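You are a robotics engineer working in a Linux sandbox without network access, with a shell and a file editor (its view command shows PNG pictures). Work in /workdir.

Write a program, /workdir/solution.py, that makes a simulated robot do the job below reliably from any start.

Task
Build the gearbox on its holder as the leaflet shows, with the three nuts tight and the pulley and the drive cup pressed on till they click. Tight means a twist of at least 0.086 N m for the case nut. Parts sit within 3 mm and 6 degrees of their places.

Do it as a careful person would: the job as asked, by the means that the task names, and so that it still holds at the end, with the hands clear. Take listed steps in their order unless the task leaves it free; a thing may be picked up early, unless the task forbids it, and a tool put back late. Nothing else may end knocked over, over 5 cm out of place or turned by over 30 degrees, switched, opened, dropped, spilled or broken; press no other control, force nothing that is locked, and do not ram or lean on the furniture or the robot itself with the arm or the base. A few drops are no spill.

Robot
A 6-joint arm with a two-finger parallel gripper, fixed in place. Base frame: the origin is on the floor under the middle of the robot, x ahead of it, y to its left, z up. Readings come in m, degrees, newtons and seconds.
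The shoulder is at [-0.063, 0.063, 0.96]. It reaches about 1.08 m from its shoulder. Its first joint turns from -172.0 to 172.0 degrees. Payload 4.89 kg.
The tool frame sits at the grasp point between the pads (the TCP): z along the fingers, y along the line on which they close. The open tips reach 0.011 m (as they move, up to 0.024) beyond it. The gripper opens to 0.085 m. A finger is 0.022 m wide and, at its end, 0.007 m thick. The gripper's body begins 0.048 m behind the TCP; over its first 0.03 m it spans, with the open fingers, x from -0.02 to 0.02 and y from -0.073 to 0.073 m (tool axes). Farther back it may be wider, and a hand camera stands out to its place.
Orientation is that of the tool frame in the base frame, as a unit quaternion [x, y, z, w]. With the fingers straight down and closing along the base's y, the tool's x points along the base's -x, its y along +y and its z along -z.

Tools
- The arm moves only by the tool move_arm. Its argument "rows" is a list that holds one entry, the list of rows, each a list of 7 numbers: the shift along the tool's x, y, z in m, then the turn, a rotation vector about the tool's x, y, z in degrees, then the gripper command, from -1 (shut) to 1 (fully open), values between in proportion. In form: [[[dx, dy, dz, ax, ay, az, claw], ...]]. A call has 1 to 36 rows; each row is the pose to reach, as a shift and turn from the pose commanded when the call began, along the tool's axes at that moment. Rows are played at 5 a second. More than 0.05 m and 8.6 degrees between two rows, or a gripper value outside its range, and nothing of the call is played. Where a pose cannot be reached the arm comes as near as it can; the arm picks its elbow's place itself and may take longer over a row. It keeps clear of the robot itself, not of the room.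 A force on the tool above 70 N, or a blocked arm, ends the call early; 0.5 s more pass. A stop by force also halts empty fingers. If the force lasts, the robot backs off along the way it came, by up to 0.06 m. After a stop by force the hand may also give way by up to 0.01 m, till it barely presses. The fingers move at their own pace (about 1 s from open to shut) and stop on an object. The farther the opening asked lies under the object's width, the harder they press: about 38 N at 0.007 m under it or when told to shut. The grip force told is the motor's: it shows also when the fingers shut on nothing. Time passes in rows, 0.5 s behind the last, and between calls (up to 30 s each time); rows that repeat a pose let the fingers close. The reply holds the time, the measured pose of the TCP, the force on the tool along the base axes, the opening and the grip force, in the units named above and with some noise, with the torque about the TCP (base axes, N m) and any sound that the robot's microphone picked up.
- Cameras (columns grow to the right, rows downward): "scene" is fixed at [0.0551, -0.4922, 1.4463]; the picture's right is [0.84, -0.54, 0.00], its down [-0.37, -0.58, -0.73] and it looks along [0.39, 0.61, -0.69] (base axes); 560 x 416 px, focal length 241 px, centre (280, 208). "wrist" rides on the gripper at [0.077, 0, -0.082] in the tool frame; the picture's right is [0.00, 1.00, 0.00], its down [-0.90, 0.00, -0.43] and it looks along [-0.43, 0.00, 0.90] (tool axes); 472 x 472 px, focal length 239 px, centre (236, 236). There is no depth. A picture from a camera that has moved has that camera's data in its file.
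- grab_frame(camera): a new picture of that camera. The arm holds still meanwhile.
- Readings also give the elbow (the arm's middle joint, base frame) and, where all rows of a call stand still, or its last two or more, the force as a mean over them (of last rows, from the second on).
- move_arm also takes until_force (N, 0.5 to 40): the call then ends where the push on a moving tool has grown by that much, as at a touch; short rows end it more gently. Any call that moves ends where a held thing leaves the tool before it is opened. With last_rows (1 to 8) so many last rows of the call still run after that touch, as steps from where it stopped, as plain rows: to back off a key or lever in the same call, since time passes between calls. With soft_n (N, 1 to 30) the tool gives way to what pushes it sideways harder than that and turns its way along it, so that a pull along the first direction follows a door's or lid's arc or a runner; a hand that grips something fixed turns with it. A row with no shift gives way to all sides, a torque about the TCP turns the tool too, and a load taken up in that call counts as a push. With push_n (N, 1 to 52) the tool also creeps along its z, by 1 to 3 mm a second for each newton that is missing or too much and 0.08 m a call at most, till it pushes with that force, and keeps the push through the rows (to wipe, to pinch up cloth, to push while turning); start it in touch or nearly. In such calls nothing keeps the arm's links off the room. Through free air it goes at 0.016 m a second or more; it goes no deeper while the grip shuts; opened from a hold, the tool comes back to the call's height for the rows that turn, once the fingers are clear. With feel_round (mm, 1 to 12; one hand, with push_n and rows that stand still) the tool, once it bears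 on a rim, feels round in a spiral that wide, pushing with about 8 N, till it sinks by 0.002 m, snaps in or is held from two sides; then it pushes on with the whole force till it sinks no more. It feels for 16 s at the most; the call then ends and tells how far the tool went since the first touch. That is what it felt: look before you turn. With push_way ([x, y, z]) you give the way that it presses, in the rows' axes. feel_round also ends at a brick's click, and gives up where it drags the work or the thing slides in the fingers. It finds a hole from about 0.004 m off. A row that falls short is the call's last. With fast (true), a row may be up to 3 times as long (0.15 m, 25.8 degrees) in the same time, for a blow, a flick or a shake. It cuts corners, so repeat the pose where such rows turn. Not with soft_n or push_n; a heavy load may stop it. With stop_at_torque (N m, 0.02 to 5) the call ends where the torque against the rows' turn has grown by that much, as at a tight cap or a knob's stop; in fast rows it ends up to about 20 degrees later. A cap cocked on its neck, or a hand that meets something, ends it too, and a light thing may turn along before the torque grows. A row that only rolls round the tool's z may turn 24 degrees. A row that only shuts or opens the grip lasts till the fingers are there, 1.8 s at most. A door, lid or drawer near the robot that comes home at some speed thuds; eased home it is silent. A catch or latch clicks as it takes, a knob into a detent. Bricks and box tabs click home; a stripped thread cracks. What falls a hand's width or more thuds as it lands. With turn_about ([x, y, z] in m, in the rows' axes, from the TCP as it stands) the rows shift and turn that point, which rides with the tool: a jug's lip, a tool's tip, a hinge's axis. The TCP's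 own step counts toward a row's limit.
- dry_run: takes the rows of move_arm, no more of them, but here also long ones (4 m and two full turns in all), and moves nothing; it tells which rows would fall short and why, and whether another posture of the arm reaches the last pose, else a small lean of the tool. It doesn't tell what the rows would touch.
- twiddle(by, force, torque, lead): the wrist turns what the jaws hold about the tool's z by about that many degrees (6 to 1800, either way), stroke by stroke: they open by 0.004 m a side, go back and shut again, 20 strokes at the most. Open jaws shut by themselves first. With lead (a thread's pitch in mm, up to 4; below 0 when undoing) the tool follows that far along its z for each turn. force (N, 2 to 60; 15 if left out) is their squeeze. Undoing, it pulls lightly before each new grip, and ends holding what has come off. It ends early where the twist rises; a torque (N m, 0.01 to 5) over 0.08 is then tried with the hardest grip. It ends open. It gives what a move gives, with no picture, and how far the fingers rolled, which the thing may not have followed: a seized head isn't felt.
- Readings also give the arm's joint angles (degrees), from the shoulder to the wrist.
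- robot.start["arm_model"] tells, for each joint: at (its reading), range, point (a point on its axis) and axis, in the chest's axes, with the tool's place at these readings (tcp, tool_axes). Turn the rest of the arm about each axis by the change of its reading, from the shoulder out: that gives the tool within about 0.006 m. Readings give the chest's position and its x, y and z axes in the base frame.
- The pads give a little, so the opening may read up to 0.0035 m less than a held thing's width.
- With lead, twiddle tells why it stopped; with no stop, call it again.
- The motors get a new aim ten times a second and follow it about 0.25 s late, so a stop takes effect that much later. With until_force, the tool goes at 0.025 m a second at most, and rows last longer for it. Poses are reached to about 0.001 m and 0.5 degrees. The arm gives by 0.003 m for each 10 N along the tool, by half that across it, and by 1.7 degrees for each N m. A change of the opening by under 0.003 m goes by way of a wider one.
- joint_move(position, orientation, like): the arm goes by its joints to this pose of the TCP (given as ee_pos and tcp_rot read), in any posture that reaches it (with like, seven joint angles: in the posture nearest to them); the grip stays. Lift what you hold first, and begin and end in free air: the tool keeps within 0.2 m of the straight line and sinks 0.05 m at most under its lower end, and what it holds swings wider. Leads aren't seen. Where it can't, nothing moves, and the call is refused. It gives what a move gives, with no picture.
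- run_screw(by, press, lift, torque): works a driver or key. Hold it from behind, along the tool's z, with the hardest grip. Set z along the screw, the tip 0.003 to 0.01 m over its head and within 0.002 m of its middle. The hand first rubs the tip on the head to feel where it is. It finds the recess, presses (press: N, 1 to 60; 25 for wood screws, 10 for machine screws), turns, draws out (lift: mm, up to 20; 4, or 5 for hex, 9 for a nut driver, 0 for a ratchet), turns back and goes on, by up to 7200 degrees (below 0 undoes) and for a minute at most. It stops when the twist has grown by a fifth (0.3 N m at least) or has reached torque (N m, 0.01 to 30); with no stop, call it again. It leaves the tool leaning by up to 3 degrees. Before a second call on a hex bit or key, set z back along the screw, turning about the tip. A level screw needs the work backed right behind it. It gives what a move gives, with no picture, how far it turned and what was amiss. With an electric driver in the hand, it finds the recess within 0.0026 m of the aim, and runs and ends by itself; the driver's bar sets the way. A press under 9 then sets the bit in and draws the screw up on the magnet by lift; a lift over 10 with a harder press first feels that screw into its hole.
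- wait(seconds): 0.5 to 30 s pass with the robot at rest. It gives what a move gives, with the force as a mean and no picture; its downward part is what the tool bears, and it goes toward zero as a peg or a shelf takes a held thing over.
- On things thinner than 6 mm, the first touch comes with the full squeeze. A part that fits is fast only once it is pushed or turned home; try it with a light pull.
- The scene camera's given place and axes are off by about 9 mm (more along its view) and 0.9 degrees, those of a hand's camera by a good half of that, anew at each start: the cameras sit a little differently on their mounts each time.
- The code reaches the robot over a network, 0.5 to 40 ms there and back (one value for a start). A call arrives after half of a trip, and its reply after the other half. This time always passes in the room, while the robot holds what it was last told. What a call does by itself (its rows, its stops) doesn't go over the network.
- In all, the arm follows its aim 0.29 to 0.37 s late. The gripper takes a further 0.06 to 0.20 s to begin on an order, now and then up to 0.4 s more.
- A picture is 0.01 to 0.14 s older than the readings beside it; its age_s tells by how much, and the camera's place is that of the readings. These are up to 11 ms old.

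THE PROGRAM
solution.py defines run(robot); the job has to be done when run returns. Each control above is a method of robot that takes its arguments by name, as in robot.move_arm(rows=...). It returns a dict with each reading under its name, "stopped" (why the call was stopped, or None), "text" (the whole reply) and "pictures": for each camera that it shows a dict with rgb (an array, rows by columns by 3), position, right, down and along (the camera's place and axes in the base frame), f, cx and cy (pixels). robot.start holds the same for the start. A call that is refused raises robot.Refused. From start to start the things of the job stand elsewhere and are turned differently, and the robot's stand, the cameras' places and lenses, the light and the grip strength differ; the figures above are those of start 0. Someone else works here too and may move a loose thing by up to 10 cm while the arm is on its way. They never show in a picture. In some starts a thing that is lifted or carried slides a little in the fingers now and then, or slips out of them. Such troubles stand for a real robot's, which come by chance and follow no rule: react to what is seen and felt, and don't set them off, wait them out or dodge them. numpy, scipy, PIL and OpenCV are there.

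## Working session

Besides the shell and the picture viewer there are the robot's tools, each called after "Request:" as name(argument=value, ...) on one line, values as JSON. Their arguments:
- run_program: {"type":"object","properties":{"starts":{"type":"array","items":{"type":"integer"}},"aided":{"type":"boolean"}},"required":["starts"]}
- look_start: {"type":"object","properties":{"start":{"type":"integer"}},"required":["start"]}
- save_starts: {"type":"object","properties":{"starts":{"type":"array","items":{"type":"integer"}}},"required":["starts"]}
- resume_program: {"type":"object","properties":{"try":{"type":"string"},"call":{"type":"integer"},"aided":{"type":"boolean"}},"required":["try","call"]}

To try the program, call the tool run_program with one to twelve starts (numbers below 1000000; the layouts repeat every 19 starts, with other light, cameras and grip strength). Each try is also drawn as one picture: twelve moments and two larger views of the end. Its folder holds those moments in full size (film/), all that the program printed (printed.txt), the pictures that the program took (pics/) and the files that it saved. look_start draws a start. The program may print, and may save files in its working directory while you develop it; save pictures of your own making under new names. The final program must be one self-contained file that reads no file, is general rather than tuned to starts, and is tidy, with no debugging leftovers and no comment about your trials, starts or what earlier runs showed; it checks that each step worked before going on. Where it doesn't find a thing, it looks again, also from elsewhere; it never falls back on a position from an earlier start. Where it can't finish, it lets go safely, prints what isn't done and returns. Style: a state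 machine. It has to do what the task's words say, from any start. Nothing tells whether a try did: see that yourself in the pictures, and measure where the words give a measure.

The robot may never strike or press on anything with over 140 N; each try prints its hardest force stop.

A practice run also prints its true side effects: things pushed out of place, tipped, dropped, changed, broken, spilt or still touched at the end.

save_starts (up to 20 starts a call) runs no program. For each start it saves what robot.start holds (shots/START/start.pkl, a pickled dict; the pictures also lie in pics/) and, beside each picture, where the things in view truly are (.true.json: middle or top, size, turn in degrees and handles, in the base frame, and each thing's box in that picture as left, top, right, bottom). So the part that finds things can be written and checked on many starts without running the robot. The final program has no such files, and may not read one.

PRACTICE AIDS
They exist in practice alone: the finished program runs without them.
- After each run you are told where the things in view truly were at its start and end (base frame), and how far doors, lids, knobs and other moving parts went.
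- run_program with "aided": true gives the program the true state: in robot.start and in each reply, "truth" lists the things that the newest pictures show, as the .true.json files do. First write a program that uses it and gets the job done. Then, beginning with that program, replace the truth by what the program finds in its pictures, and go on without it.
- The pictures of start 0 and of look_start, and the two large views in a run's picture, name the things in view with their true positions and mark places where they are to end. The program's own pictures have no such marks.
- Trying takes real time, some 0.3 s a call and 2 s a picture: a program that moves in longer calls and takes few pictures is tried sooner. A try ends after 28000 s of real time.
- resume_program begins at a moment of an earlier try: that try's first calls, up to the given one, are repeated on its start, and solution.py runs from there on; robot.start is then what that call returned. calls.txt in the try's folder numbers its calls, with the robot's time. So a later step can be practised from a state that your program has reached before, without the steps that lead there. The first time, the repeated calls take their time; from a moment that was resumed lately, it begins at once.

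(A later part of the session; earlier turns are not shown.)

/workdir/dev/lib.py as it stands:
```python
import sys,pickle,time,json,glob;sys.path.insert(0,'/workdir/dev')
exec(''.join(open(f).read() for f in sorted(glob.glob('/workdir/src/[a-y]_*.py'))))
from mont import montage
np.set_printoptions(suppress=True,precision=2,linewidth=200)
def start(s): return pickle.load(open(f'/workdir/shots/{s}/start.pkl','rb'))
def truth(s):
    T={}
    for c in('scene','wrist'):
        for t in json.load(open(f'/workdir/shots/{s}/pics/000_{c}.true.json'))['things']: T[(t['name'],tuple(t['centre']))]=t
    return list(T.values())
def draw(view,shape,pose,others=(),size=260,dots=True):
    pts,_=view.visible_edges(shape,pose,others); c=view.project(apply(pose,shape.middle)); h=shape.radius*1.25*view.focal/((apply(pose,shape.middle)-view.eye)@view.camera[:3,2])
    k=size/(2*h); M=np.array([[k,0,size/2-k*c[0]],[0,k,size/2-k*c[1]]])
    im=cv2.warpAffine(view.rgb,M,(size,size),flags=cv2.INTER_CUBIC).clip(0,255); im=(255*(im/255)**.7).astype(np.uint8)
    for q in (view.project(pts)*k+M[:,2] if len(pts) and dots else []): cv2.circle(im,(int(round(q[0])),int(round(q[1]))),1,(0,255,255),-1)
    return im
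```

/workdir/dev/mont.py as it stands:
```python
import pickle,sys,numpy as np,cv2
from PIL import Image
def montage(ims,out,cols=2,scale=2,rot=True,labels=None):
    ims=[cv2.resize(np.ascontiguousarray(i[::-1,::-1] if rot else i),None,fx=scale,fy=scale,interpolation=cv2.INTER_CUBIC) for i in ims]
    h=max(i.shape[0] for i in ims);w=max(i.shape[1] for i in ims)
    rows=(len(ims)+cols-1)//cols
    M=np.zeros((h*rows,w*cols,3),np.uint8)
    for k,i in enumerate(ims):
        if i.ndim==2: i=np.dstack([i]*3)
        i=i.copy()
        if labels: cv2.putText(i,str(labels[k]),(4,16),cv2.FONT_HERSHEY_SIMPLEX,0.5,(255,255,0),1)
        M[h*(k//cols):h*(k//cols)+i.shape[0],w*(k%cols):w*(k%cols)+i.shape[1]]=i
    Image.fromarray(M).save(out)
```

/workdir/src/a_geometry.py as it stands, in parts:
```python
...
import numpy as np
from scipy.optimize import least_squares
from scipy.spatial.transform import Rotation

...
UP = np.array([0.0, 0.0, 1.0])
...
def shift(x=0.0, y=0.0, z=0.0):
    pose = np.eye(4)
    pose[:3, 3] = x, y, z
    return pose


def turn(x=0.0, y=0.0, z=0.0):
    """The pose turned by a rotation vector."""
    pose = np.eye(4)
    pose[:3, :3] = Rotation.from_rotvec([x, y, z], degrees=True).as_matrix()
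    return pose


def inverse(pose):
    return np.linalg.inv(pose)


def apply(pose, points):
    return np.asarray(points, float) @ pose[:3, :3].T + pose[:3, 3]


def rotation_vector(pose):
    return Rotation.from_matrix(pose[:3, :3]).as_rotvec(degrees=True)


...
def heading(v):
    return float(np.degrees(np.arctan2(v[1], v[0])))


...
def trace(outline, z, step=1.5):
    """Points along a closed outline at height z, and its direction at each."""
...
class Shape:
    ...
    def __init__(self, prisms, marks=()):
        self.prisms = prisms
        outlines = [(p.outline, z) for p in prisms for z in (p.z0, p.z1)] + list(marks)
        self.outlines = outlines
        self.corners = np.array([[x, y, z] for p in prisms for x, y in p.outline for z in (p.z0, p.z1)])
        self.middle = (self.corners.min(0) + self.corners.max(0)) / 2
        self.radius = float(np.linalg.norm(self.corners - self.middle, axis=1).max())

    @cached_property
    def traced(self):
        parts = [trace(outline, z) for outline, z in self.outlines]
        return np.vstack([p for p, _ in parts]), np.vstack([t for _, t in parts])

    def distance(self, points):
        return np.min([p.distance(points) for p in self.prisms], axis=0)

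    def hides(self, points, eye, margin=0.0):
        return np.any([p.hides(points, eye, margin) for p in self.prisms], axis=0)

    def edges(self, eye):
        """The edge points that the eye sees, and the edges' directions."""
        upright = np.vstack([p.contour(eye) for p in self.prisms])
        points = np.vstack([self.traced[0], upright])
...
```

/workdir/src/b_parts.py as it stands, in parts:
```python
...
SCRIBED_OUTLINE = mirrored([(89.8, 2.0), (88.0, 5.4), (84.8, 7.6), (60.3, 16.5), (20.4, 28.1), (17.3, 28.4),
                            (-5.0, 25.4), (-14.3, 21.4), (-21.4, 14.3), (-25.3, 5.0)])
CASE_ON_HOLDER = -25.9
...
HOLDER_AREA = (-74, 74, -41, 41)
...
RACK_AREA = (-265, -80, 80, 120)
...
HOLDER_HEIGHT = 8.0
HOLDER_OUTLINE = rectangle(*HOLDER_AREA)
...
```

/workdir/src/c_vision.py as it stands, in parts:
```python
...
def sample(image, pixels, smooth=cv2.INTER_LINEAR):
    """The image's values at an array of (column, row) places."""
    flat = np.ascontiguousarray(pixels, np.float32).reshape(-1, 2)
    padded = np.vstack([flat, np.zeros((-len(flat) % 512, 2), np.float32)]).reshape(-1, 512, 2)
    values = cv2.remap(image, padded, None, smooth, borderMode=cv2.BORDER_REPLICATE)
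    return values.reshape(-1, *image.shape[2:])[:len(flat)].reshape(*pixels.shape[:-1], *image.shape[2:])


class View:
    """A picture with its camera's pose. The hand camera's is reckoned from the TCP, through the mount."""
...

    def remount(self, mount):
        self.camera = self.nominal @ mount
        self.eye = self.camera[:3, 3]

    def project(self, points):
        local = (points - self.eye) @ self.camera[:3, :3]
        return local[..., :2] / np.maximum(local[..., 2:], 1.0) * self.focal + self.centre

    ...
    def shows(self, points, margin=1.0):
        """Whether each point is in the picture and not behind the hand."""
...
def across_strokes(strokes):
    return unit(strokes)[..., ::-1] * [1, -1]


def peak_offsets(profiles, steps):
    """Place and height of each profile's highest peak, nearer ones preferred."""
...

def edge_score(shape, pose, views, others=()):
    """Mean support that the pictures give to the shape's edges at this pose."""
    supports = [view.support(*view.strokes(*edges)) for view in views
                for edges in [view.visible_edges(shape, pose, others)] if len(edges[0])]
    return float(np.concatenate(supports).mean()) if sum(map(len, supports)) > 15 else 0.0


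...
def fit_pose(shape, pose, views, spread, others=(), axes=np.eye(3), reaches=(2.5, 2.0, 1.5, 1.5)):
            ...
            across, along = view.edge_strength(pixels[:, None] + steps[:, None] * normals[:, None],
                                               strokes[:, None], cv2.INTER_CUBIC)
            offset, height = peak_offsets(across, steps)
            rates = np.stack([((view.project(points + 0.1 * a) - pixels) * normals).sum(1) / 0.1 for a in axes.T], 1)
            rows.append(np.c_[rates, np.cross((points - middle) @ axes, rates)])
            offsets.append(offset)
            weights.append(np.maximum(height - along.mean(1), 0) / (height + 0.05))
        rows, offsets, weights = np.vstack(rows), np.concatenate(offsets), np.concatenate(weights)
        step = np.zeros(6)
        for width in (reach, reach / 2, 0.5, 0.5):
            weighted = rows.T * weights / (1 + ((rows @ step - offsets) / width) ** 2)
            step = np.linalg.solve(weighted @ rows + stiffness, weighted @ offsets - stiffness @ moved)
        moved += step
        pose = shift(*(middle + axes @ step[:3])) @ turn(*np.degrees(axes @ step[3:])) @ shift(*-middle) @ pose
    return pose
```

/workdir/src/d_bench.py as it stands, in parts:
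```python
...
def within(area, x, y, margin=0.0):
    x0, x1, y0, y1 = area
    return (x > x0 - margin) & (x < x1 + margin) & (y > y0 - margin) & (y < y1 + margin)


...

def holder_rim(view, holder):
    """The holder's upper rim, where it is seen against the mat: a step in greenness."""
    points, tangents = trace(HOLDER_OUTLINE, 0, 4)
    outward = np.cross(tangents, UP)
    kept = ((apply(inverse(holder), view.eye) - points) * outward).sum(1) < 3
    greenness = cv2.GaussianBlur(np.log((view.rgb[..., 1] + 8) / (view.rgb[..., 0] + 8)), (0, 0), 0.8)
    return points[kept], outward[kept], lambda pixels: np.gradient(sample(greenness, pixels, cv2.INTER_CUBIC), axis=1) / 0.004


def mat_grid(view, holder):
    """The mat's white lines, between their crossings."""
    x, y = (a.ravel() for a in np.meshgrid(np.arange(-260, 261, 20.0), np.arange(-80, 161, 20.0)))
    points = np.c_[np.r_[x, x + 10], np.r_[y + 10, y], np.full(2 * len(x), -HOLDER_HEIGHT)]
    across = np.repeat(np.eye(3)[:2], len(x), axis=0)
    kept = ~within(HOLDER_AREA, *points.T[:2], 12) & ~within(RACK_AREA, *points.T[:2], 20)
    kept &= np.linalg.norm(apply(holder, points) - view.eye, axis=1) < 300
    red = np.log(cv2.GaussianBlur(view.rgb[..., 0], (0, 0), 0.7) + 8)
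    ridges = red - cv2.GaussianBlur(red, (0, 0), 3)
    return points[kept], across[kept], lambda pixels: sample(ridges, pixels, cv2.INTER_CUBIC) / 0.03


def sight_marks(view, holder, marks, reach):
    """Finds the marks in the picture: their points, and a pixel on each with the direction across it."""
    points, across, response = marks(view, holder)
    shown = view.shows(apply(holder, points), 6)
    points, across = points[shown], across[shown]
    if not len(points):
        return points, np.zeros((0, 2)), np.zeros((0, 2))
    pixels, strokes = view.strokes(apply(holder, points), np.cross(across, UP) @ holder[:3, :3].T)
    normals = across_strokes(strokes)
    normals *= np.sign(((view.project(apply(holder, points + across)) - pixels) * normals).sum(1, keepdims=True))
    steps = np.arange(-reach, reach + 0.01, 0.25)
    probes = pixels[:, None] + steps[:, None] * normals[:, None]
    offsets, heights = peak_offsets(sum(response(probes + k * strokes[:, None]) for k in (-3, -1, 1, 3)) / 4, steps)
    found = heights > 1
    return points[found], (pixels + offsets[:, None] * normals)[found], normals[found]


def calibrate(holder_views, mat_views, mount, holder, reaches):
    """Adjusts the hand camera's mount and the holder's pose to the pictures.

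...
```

View /tmp/a.png

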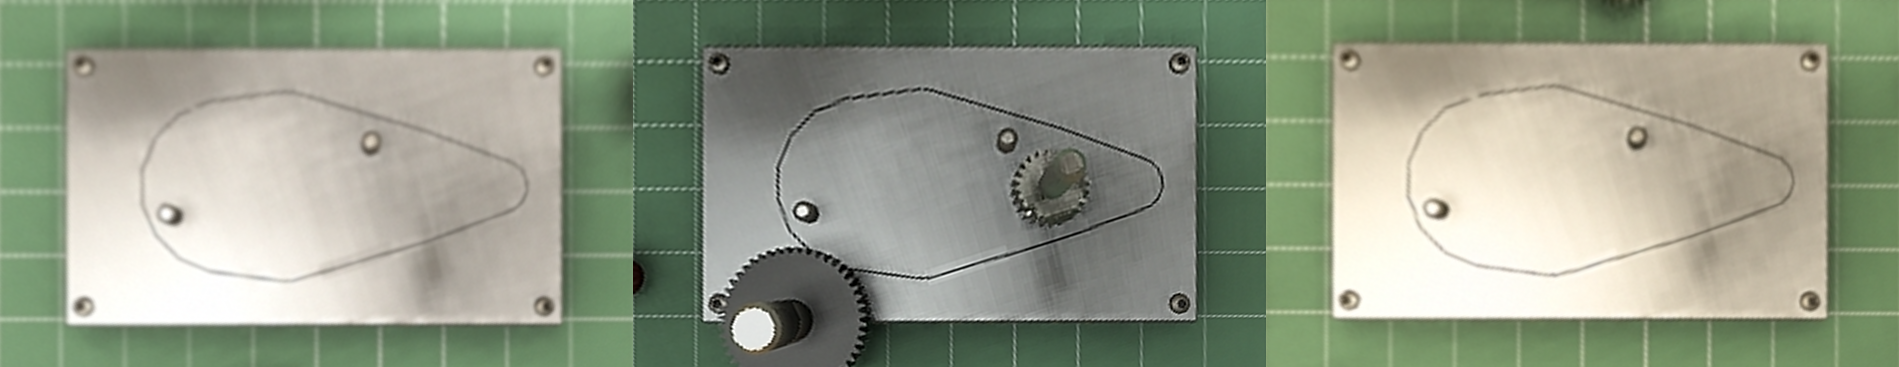

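```bash
cd /workdir && python - <<'E'
s=open('src/a_geometry.py').read()
s=s.replace("from scipy.optimize import least_squares\n","")
open('src/a_geometry.py','w').write(s)
s=open('src/c_vision.py').read()
a=s.index("        step = np.zeros(6)\n"); b=s.index("        moved += step")
s=s[:a]+"        step = robust_step(rows, offsets, weights, stiffness, moved, reach)\n"+s[b:]
s=s.replace("def edge_score(",'''def robust_step(rows, offsets, weights, stiffness, moved, reach):
    """Solves rows @ step = offsets, heedless of outliers, with springs that draw moved + step to zero."""
    step = np.zeros(len(moved))
    for width in (reach, reach / 2, max(reach / 4, 0.5), max(reach / 6, 0.5)):
        weighted = rows.T * weights / (1 + ((rows @ step - offsets) / width) ** 2)
        step = np.linalg.solve(weighted @ rows + stiffness, weighted @ offsets - stiffness @ moved)
    return step


def edge_score(''',1)
open('src/c_vision.py','w').write(s)
s=open('src/d_bench.py').read()
s=s[:s.index("def holder_rim(")]+'''def holder_rim(view, holder):
    """The holder's upper rim, where it is seen against the mat: a step in greenness."""
    points, tangents = trace(HOLDER_OUTLINE, 0, 4)
    outward = np.cross(tangents, UP)
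    kept = ((apply(inverse(holder), view.eye) - points) * outward).sum(1) < 3
    green = cv2.GaussianBlur(np.log((view.rgb[..., 1] + 8) / (view.rgb[..., 0] + 8)), (0, 0), 0.8)
    return points[kept], outward[kept], lambda pixels: np.gradient(sample(green, pixels), axis=1) / 0.004


def scribed_line(view, holder):
    """The case's outline, drawn on the holder."""
    points, tangents = trace(SCRIBED_OUTLINE + [CASE_ON_HOLDER, 0], 0, 3)
    return points, np.cross(tangents, UP), lambda pixels: sample(view.ridges, pixels, cv2.INTER_CUBIC) / -0.015


def mat_grid(view, holder):
    """The mat's white lines, between their crossings."""
    x, y = (a.ravel() for a in np.meshgrid(np.arange(-260, 261, 20.0), np.arange(-80, 161, 20.0)))
    points = np.c_[np.r_[x, x + 10], np.r_[y + 10, y], np.full(2 * len(x), -HOLDER_HEIGHT)]
    across = np.repeat(np.eye(3)[:2], len(x), axis=0)
    kept = ~within(HOLDER_AREA, *points.T[:2], 12) & ~within(RACK_AREA, *points.T[:2], 20)
    kept &= np.linalg.norm(apply(holder, points) - view.eye, axis=1) < 300
    return points[kept], across[kept], lambda pixels: sample(view.ridges, pixels, cv2.INTER_CUBIC) / 0.03


def sight_marks(view, holder, marks, reach):
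    """Finds marks near where they are expected: their points, the pixel direction across each, and how far off it is."""
    points, across, response = marks(view, holder)
    shown = view.shows(apply(holder, points), 6)
    points, across = points[shown], across[shown]
    if not len(points):
        return points, np.zeros((0, 2)), np.zeros(0)
    pixels, strokes = view.strokes(apply(holder, points), np.cross(across, UP) @ holder[:3, :3].T)
    normals = across_strokes(strokes)
    normals *= np.sign(((view.project(apply(holder, points + across)) - pixels) * normals).sum(1, keepdims=True))
    steps = np.arange(-reach, reach + 0.01, 0.25)
    probes = pixels[:, None] + steps[:, None] * normals[:, None]
    offsets, heights = peak_offsets(sum(response(probes + k * strokes[:, None]) for k in (-1.5, 0, 1.5)) / 3, steps)
    found = heights > 1
    return points[found], normals[found], offsets[found]


def calibrate(sightings, mount, holder, reaches, turn_spread):
    """Adjusts the hand camera's mount and the holder's pose to (view, marks) pairs."""
    stiffness = np.diag(1 / np.square([20, 20, 20, *[turn_spread] * 3, 20, 20, 5]))
    moved = np.zeros(9)

    def changed(step):
        return mount @ shift(*step[:3]) @ turn(*step[3:6]), holder @ shift(*step[6:8]) @ turn(z=step[8])

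    def across(view, points, normals, step):
        new_mount, new_holder = changed(step)
        view.remount(new_mount)
        return (view.project(apply(new_holder, points)) * normals).sum(1)

    for reach in reaches:
        rows, offsets = [], []
        for view, marks in sightings:
            view.remount(mount)
            points, normals, offset = sight_marks(view, holder, marks, reach)
            here = across(view, points, normals, np.zeros(9))
            rows.append(np.stack([across(view, points, normals, step) - here for step in 0.01 * np.eye(9)], 1) / 0.01)
            offsets.append(offset)
        step = robust_step(np.vstack(rows), np.concatenate(offsets), 1.0, stiffness, moved, reach)
        moved += step
        mount, holder = changed(step)
    for view, _ in sightings:
        view.remount(mount)
    return mount, holder


def share_in_place(views, holder, marks):
    """The share of the marks that the pictures show within a pixel of their places."""
    found = sum((np.abs(sight_marks(view, holder, marks, 2)[2]) < 1).sum() for view in views)
    return found / max(1, sum(view.shows(apply(holder, marks(view, holder)[0]), 6).sum() for view in views))

'''
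open('src/d_bench.py','w').write(s)
s=open('src/c_vision.py').read()
s=s.replace("""    def remount(self""",'''    @cached_property
    def ridges(self):
        """Above 0 on thin bright lines, below 0 on thin dark ones."""
        red = np.log(cv2.GaussianBlur(self.rgb[..., 0], (0, 0), 0.7) + 8)
        return red - cv2.GaussianBlur(red, (0, 0), 3)

    def remount(self''')
open('src/c_vision.py','w').write(s)
E
cat > dev/t_cal.py <<'E'
exec(open('/workdir/dev/lib.py').read())
import os
for d in sys.argv[1:]:
    D=pickle.load(open(d+'/log.pkl','rb')); t=time.time()
    V=[View(l['pic'],D['mount'],l['tool'],l['gap']) for l in D['log']]; C=[v for v,l in zip(V,D['log']) if l['tag']=='cal']
    m,h=calibrate([(v,holder_rim) for v in C],D['mount'],D['B'],(28,14,6,3),.02)
    def show(): print('  ',m[:3,3],rotation_vector(m),h[:3,3],round(heading(h[:3,0]),2),np.array([share_in_place(C,h,k) for k in(holder_rim,scribed_line,mat_grid)]),round(time.time()-t,1))
    print(d); show()
    m,h=calibrate([(v,k) for v in C for k in(scribed_line,mat_grid)],m,h,(5,3,2),.2); show()
    m,h=calibrate([(v,scribed_line) for v in C]+[(v,mat_grid) for v in V],m,h,(4,2,1.5),.5); show()
    pickle.dump((m,h),open(d+'/cal.pkl','wb'))
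    m2,h2=calibrate([(v,scribed_line) for v in C],m,h,(2,1.5),.0002); print('   scribed only',(inverse(m)@m2)[:3,3],(inverse(h)@h2)[:3,3],rotation_vector(inverse(h)@h2))
E
python dev/t_cal.py runs/011_*
```

```text
runs/011_start0
   [  -2.3   -36.77 -111.08] [0. 0. 0.] [582.94 310.19 750.  ] -90.06 [0.97 0.88 0.28] 0.5
   [  -2.82  -36.82 -114.05] [-0.24  0.16  0.02] [582.86 310.06 750.  ] -90.11 [0.27 1.   0.94] 0.9
   [  -2.74  -36.96 -114.02] [-0.28  0.17 -0.07] [582.85 310.04 750.  ] -90.01 [0.28 1.   0.94] 1.6
   scribed only [-0.03 -0.02  0.11] [-0.39  0.14  0.  ] [0. 0. 0.]
runs/011_start11
   [   0.59  -34.81 -107.54] [0.01 0.   0.  ] [ 419.35 -617.28  750.  ] -134.99 [0.92 0.78 0.42] 0.5
   [   0.69  -33.49 -109.66] [ 0.2  -0.01 -0.06] [ 418.99 -617.28  750.  ] -135.0 [0.52 0.82 0.95] 0.8
   [   0.91  -33.44 -109.69] [ 0.22 -0.07 -0.05] [ 418.96 -617.31  750.  ] -135.02 [0.51 0.81 0.95] 1.4
   scribed only [-0.07  0.    0.09] [-0.46  0.17  0.  ] [ 0.    0.   -0.09]
runs/011_start13
   [   2.12  -35.39 -113.92] [ 0.01 -0.   -0.  ] [683.23 359.98 750.  ] -89.81 [0.97 0.88 0.37] 0.5
   [   3.19  -34.19 -116.44] [ 0.14 -0.28 -0.09] [683.1  359.99 750.  ] -89.93 [0.39 0.99 0.92] 0.9
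   [   3.21  -34.06 -116.48] [ 0.17 -0.3   0.01] [683.11 359.93 750.  ] -90.02 [0.36 0.99 0.92] 1.7
   scribed only [ 0.01 -0.03  0.1 ] [-0.51  0.11  0.  ] [0.   0.   0.01]
runs/011_start15
   [   6.54  -35.02 -116.26] [ 0.  0. -0.] [758.61  65.84 750.  ] -44.98 [0.97 0.9  0.28] 0.4
   [   6.71  -33.7  -119.21] [ 0.14  0.01 -0.04] [758.7   65.75 750.  ] -45.05 [0.25 1.   0.89] 0.8
   [   6.84  -33.63 -119.22] [ 0.16 -0.01 -0.08] [758.71  65.73 750.  ] -45.01 [0.25 1.   0.89] 1.3
   scribed only [-0.04 -0.02  0.05] [-0.48  0.12  0.  ] [0. 0. 0.]
runs/011_start2
   [  -1.75  -33.8  -114.75] [ 0. -0. -0.] [ 383.45 -689.58  750.  ] -90.12 [0.96 0.93 0.42] 0.4
   [  -0.93  -32.52 -117.26] [ 0.17 -0.21 -0.08] [ 383.31 -689.84  750.  ] -90.19 [0.44 1.   0.91] 0.7
   [  -0.91  -32.33 -117.23] [ 0.22 -0.14 -0.29] [ 383.34 -689.92  750.  ] -89.98 [0.44 1.   0.91] 1.4
   scribed only [-0.05 -0.    0.06] [-0.5  0.1  0. ] [0.   0.   0.01]
runs/011_start5
   [  -0.76  -31.37 -108.72] [-0. -0. -0.] [582.91 310.23 750.  ] -89.44 [0.9  0.96 0.77] 0.4
   [   0.56  -32.32 -109.68] [-0.32 -0.36 -0.13] [582.76 310.17 750.  ] -89.5 [0.89 0.97 0.92] 0.7
   [   0.89  -32.5  -109.69] [-0.38 -0.6   0.31] [582.7  310.12 750.  ] -90.0 [0.89 0.97 0.93] 1.2
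   scribed only [-0.02 -0.05  0.14] [-0.47  0.14  0.  ] [ 0.    0.   -0.01]
```

```bash
cd /workdir; ls; ls src dev runs; wc -l src/* dev/*.py; cat src/a_geometry.py src/b_parts.py
```

```text
dev
pics
runs
shots
solution.py
src
start0
dev:
base.py
cal0.py
collect.py
d0.npy
d1.npy
dims.py
geo.py
lib.py
main1.py
main2.py
main3.py
main4.py
model0.py
mont.py
proto.py
settle.py
t_bench.py
t_bias.py
t_bias2.py
t_cal.py
t_fit.py
t_layout.py
t_rim.py

runs:
002_start1
003_start0
004_start0
005_start0
006_start0
007_start0
008_start0
009_start0
010_start0
011_start0
011_start11
011_start13
011_start15
011_start2
011_start5
012_start11
012_start15
012_start5
013_start11
013_start15

src:
a_geometry.py
b_parts.py
c_vision.py
d_bench.py
e_arm.py
  197 src/a_geometry.py
   81 src/b_parts.py
  168 src/c_vision.py
  129 src/d_bench.py
  132 src/e_arm.py
   34 dev/base.py
   87 dev/cal0.py
   34 dev/collect.py
   50 dev/dims.py
    5 dev/geo.py
   16 dev/lib.py
   11 dev/main1.py
   15 dev/main2.py
   28 dev/main3.py
   47 dev/main4.py
    1 dev/model0.py
   13 dev/mont.py
   63 dev/proto.py
   20 dev/settle.py
   19 dev/t_bench.py
   13 dev/t_bias.py
   12 dev/t_bias2.py
   12 dev/t_cal.py
   26 dev/t_fit.py
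   16 dev/t_layout.py
    9 dev/t_rim.py
 1238 total
"""Builds the gearbox on its holder, in the order of the leaflet.

Lengths are in mm and angles in degrees, except where the robot is called.
A pose is a 4 x 4 matrix. A part's own frame has its origin in the middle of
its foot and z along its axis; for the two cases the origin lies under the
large bearing, with x toward the narrow end.
"""
from dataclasses import dataclass
from functools import cached_property, lru_cache

import cv2
import numpy as np
from scipy.spatial.transform import Rotation

# ---------------------------------------------------------------- geometry

UP = np.array([0.0, 0.0, 1.0])


def unit(v):
    return v / np.maximum(np.linalg.norm(v, axis=-1, keepdims=True), 1e-9)


def shift(x=0.0, y=0.0, z=0.0):
    pose = np.eye(4)
    pose[:3, 3] = x, y, z
    return pose


def turn(x=0.0, y=0.0, z=0.0):
    """The pose turned by a rotation vector."""
    pose = np.eye(4)
    pose[:3, :3] = Rotation.from_rotvec([x, y, z], degrees=True).as_matrix()
    return pose


def inverse(pose):
    return np.linalg.inv(pose)


def apply(pose, points):
    return np.asarray(points, float) @ pose[:3, :3].T + pose[:3, 3]


def rotation_vector(pose):
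    return Rotation.from_matrix(pose[:3, :3]).as_rotvec(degrees=True)


def angle_between(a, b):
    return float(np.degrees(np.arccos(np.clip(unit(a) @ unit(b), -1, 1))))


def heading(v):
    return float(np.degrees(np.arctan2(v[1], v[0])))


def wrap(angle):
    return (angle + 180) % 360 - 180


def distance_across(a, b):
    """Horizontal distance between two points."""
    return float(np.hypot(a[0] - b[0], a[1] - b[1]))


def tilt_toward(axis):
    """The smallest turn that takes the vertical to this axis."""
    pivot = np.cross(UP, axis)
    if np.linalg.norm(pivot) < 1e-6:
        pivot = np.array([1.0, 0.0, 0.0])
    return turn(*(unit(pivot) * angle_between(UP, axis)))


def circle(radius, x=0.0, y=0.0):
    sides = int(np.clip(5 * radius, 12, 48))
    angles = np.arange(sides) * 2 * np.pi / sides
    return np.c_[np.cos(angles), np.sin(angles)] * radius / np.cos(np.pi / sides) + [x, y]


def rectangle(x0, x1, y0, y1):
    x0, x1, y0, y1 = *sorted((x0, x1)), *sorted((y0, y1))
    return np.array([[x0, y0], [x1, y0], [x1, y1], [x0, y1]], float)


def mirrored(half):
    """A closed outline from its half at y > 0."""
    half = np.array(half, float)
    return np.vstack([half, half[::-1] * [1, -1]])


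def trace(outline, z, step=1.5):
    """Points along a closed outline at height z, and its direction at each."""
    points, tangents = [], []
    for a, b in zip(outline, np.roll(outline, -1, axis=0)):
        count = max(1, round(np.linalg.norm(b - a) / step))
        for share in (np.arange(count) + 0.5) / count:
            points.append([*(a + share * (b - a)), z])
            tangents.append([*unit(b - a), 0.0])
    return np.array(points), np.array(tangents)


class Prism:
    """A convex, anticlockwise outline drawn out from z0 to z1."""

    def __init__(self, outline, z0, z1):
        self.outline, self.z0, self.z1 = outline, z0, z1
        sides = unit(np.roll(outline, -1, axis=0) - outline)
        walls = np.c_[sides[:, 1], -sides[:, 0], np.zeros(len(sides))]
        self.normals = np.vstack([walls, UP, -UP])
        self.offsets = np.r_[(walls[:, :2] * outline).sum(1), z1, -z0]

    def distance(self, points):
        """How far outside each point lies, at the least; below 0 inside."""
        return (points @ self.normals.T - self.offsets).max(-1)

    def hides(self, points, eye, margin):
        """Whether the prism, grown by margin, lies between each point and the eye."""
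        room = self.offsets + margin - points @ self.normals.T
        rate = (eye - points) @ self.normals.T
        rate = np.where(np.abs(rate) < 1e-9, 1e-9, rate)
        reached = room / rate
        enters = np.where(rate < 0, reached, 0.0).max(-1)
        leaves = np.where(rate > 0, reached, 1.0).min(-1)
        return np.maximum(enters, 0) < np.minimum(leaves, 1)

    def contour(self, eye):
        """Points on the upright edges that bound the prism as seen from the eye."""
        facing = self.normals[:-2] @ eye > self.offsets[:-2]
        corners = self.outline[facing != np.roll(facing, 1)]
        heights = np.arange(self.z0 + 0.75, self.z1 - 0.5, 1.5)
        return np.array([[x, y, z] for x, y in corners for z in heights]).reshape(-1, 3)


class Shape:
    """A body made of prisms, with outlines (rims of holes, seals) on its faces."""

    def __init__(self, prisms, marks=()):
        self.prisms = prisms
        outlines = [(p.outline, z) for p in prisms for z in (p.z0, p.z1)] + list(marks)
        self.outlines = outlines
        self.corners = np.array([[x, y, z] for p in prisms for x, y in p.outline for z in (p.z0, p.z1)])
        self.middle = (self.corners.min(0) + self.corners.max(0)) / 2
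        self.radius = float(np.linalg.norm(self.corners - self.middle, axis=1).max())

    @cached_property
    def traced(self):
        parts = [trace(outline, z) for outline, z in self.outlines]
        return np.vstack([p for p, _ in parts]), np.vstack([t for _, t in parts])

    def distance(self, points):
        return np.min([p.distance(points) for p in self.prisms], axis=0)

    def hides(self, points, eye, margin=0.0):
        return np.any([p.hides(points, eye, margin) for p in self.prisms], axis=0)

    def edges(self, eye):
        """The edge points that the eye sees, and the edges' directions."""
        upright = np.vstack([p.contour(eye) for p in self.prisms])
        points = np.vstack([self.traced[0], upright])
        tangents = np.vstack([self.traced[1], np.tile(UP, (len(upright), 1))])
        seen = ~self.hides(points, eye, -0.1)
        return points[seen], tangents[seen]


def turned_shape(tiers, rings=()):
    """A round body from (radius, z0, z1) tiers and (radius, z) rings on its faces."""
    return Shape([Prism(circle(r), z0, z1) for r, z0, z1 in tiers], [(circle(r), z) for r, z in rings])


def box(x0, x1, y0, y1, z0, z1):
    return Prism(rectangle(x0, x1, y0, y1), z0, z1)


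def tip_depth(gap):
    """How far the fingertips reach beyond the TCP at this opening."""
    return float(np.sqrt(57.5 ** 2 - (gap / 2 - 5.7) ** 2) - 33.3)


@lru_cache(maxsize=None)
def gripper_shape(gap):
    """The gripper in the tool frame, at an opening in whole mm."""
    tip, inner = tip_depth(gap), gap / 2
    prisms = [box(-20, 20, -73, 73, -115, tip - 64)]
    for side in (-1, 1):
        prisms += [box(-11, 11, side * inner, side * (inner + 7), tip - 40, tip),
                   box(-8, 8, side * inner, side * (inner + 13), tip - 40, tip - 6),
                   box(-15, 15, side * inner, side * (inner + 22), tip - 50, tip - 40),
                   box(-20, 20, side * inner, side * (inner + 36), tip - 64, tip - 50)]
    return Shape(prisms)


@lru_cache(maxsize=None)
def hand_shape(gap):
    """The gripper with the wrist and the camera."""
    return Shape(gripper_shape(gap).prisms + [Prism(circle(43), -290, -108), box(68, 110, -24, 24, -130, -92),
                                              box(-60, -30, -22, 22, -138, -94)])


# ---------------------------------------------------------------- the kit

BEARING_SEATS = (0.0, 33.0, 56.0)
STUDS = ((18.2, 20.4), (18.2, -20.4), (82.0, 0.0))
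DOWELS = ((-16.3, -9.0), (42.7, 12.0))
CASE_OUTLINE = mirrored([(88.0, 1.6), (86.6, 4.4), (84.0, 6.0), (60.0, 15.0), (20.0, 26.4), (17.4, 26.7),
                         (-4.8, 23.8), (-13.5, 20.2), (-20.2, 13.5), (-23.8, 4.8)])
SCRIBED_OUTLINE = mirrored([(89.8, 2.0), (88.0, 5.4), (84.8, 7.6), (60.3, 16.5), (20.4, 28.1), (17.3, 28.4),
                            (-5.0, 25.4), (-14.3, 21.4), (-21.4, 14.3), (-25.3, 5.0)])
CASE_ON_HOLDER = -25.9

# The bench, as (x0, x1, y0, y1) from the middle of the holder's top; y points to the leaflet.
HOLDER_AREA = (-74, 74, -41, 41)
GREEN_MAT = (-300, 300, -110, 200)
BLUE_MAT = (320, 940, -110, 200)
RACK_AREA = (-265, -80, 80, 120)
TABLE = (-386, 1100, -400, 400)
USUAL_HOLDER_TOP = 750.0
HOLDER_HEIGHT = 8.0
HOLDER_OUTLINE = rectangle(*HOLDER_AREA)
HOLDER = Shape([Prism(HOLDER_OUTLINE, -HOLDER_HEIGHT, 0)],
               [(circle(3, x, y), 0) for x in (-69, 69) for y in (-36, 36)])


@dataclass(eq=False)
class Kind:
    name: str
    shape: Shape
    width: float            # between the pads
    grip_z: float           # height of the fingertips over its foot
    grip_x: float = 0.0
    is_round: bool = True


def gear_shape(radius, shaft, height):
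    return turned_shape([(shaft, 0, 6.5), (radius, 6.5, 16.5), (shaft, 16.5, height - 1),
                         (shaft - 0.9, height - 1, height)])


def both_faces(radii, height):
    return [(r, z) for r in radii for z in (0, height)]


LOWER_CASE = Kind('lower case', Shape(
    [Prism(CASE_OUTLINE, 0, 9)] + [Prism(circle(2, x, y), 9, 41) for x, y in STUDS],
    [(circle(r, x), 9) for r, x in zip((12.9, 8.9, 8.9), BEARING_SEATS)]
    + [(circle(3.6, x, y), 9) for x, y in DOWELS]), 53.5, 2.0, 18.2, False)
UPPER_CASE = Kind('upper case', Shape(
    [Prism(CASE_OUTLINE, 0, 22)],
    [(circle(r, x), 22) for r, x in zip((12.3, 8.3, 8.3), BEARING_SEATS)]
    + [(circle(2.4, x, y), 22) for x, y in STUDS]), 53.5, 6.0, 18.2, False)
LARGE_BEARING = Kind('large bearing', turned_shape([(12, 0, 6.7)], both_faces((10.5, 7.4, 6.1), 6.7)), 24, 2.8)
SMALL_BEARING = Kind('small bearing', turned_shape([(8, 0, 6.7)], both_faces((4.2,), 6.7)), 16, 2.8)
DIFFERENTIAL = Kind('differential gear', gear_shape(19.4, 5, 45), 10, 19)
IDLER = Kind('idler gear', gear_shape(13.2, 3.5, 31), 7, 18.5)
TOP_SHAFT = Kind('top shaft', gear_shape(9.4, 3.5, 45), 7, 19)
LARGE_CARRIER = Kind('large carrier', turned_shape(
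    [(11.5, 0, 5.5), (14.1, 5.5, 12)], [(10.5, 12), (6.1, 12), (6.1, 0)]), 28.4, 6.5)
SMALL_CARRIER = Kind('small carrier', turned_shape(
    [(7.6, 0, 5.5), (10.1, 5.5, 12)], [(6.5, 12), (4.4, 12), (4.4, 0)]), 20.4, 6.5)
NUT = Kind('case nut', turned_shape([(5.7, 0, 6), (7.8, 6, 15)], both_faces((2.3,), 15)), 15.6, 7.5)
PULLEY = Kind('belt pulley', turned_shape(
    [(12, 0, 1), (10.5, 1, 11.8), (12, 11.8, 12.8)], both_faces((4,), 12.8)), 24, 2.5)
DRIVE_CUP = Kind('drive cup', turned_shape([(8.7, 0, 26)], [(5.5, 0)]), 17.5, 8.0)


@dataclass(eq=False)
class Body:
    """A part, and where it was seen last."""
    kind: Kind
    pose: np.ndarray

    @property
    def middle(self):
        return apply(self.pose, self.kind.shape.middle)

    @property
    def tilt(self):
        return angle_between(self.pose[:3, 2], UP)
```

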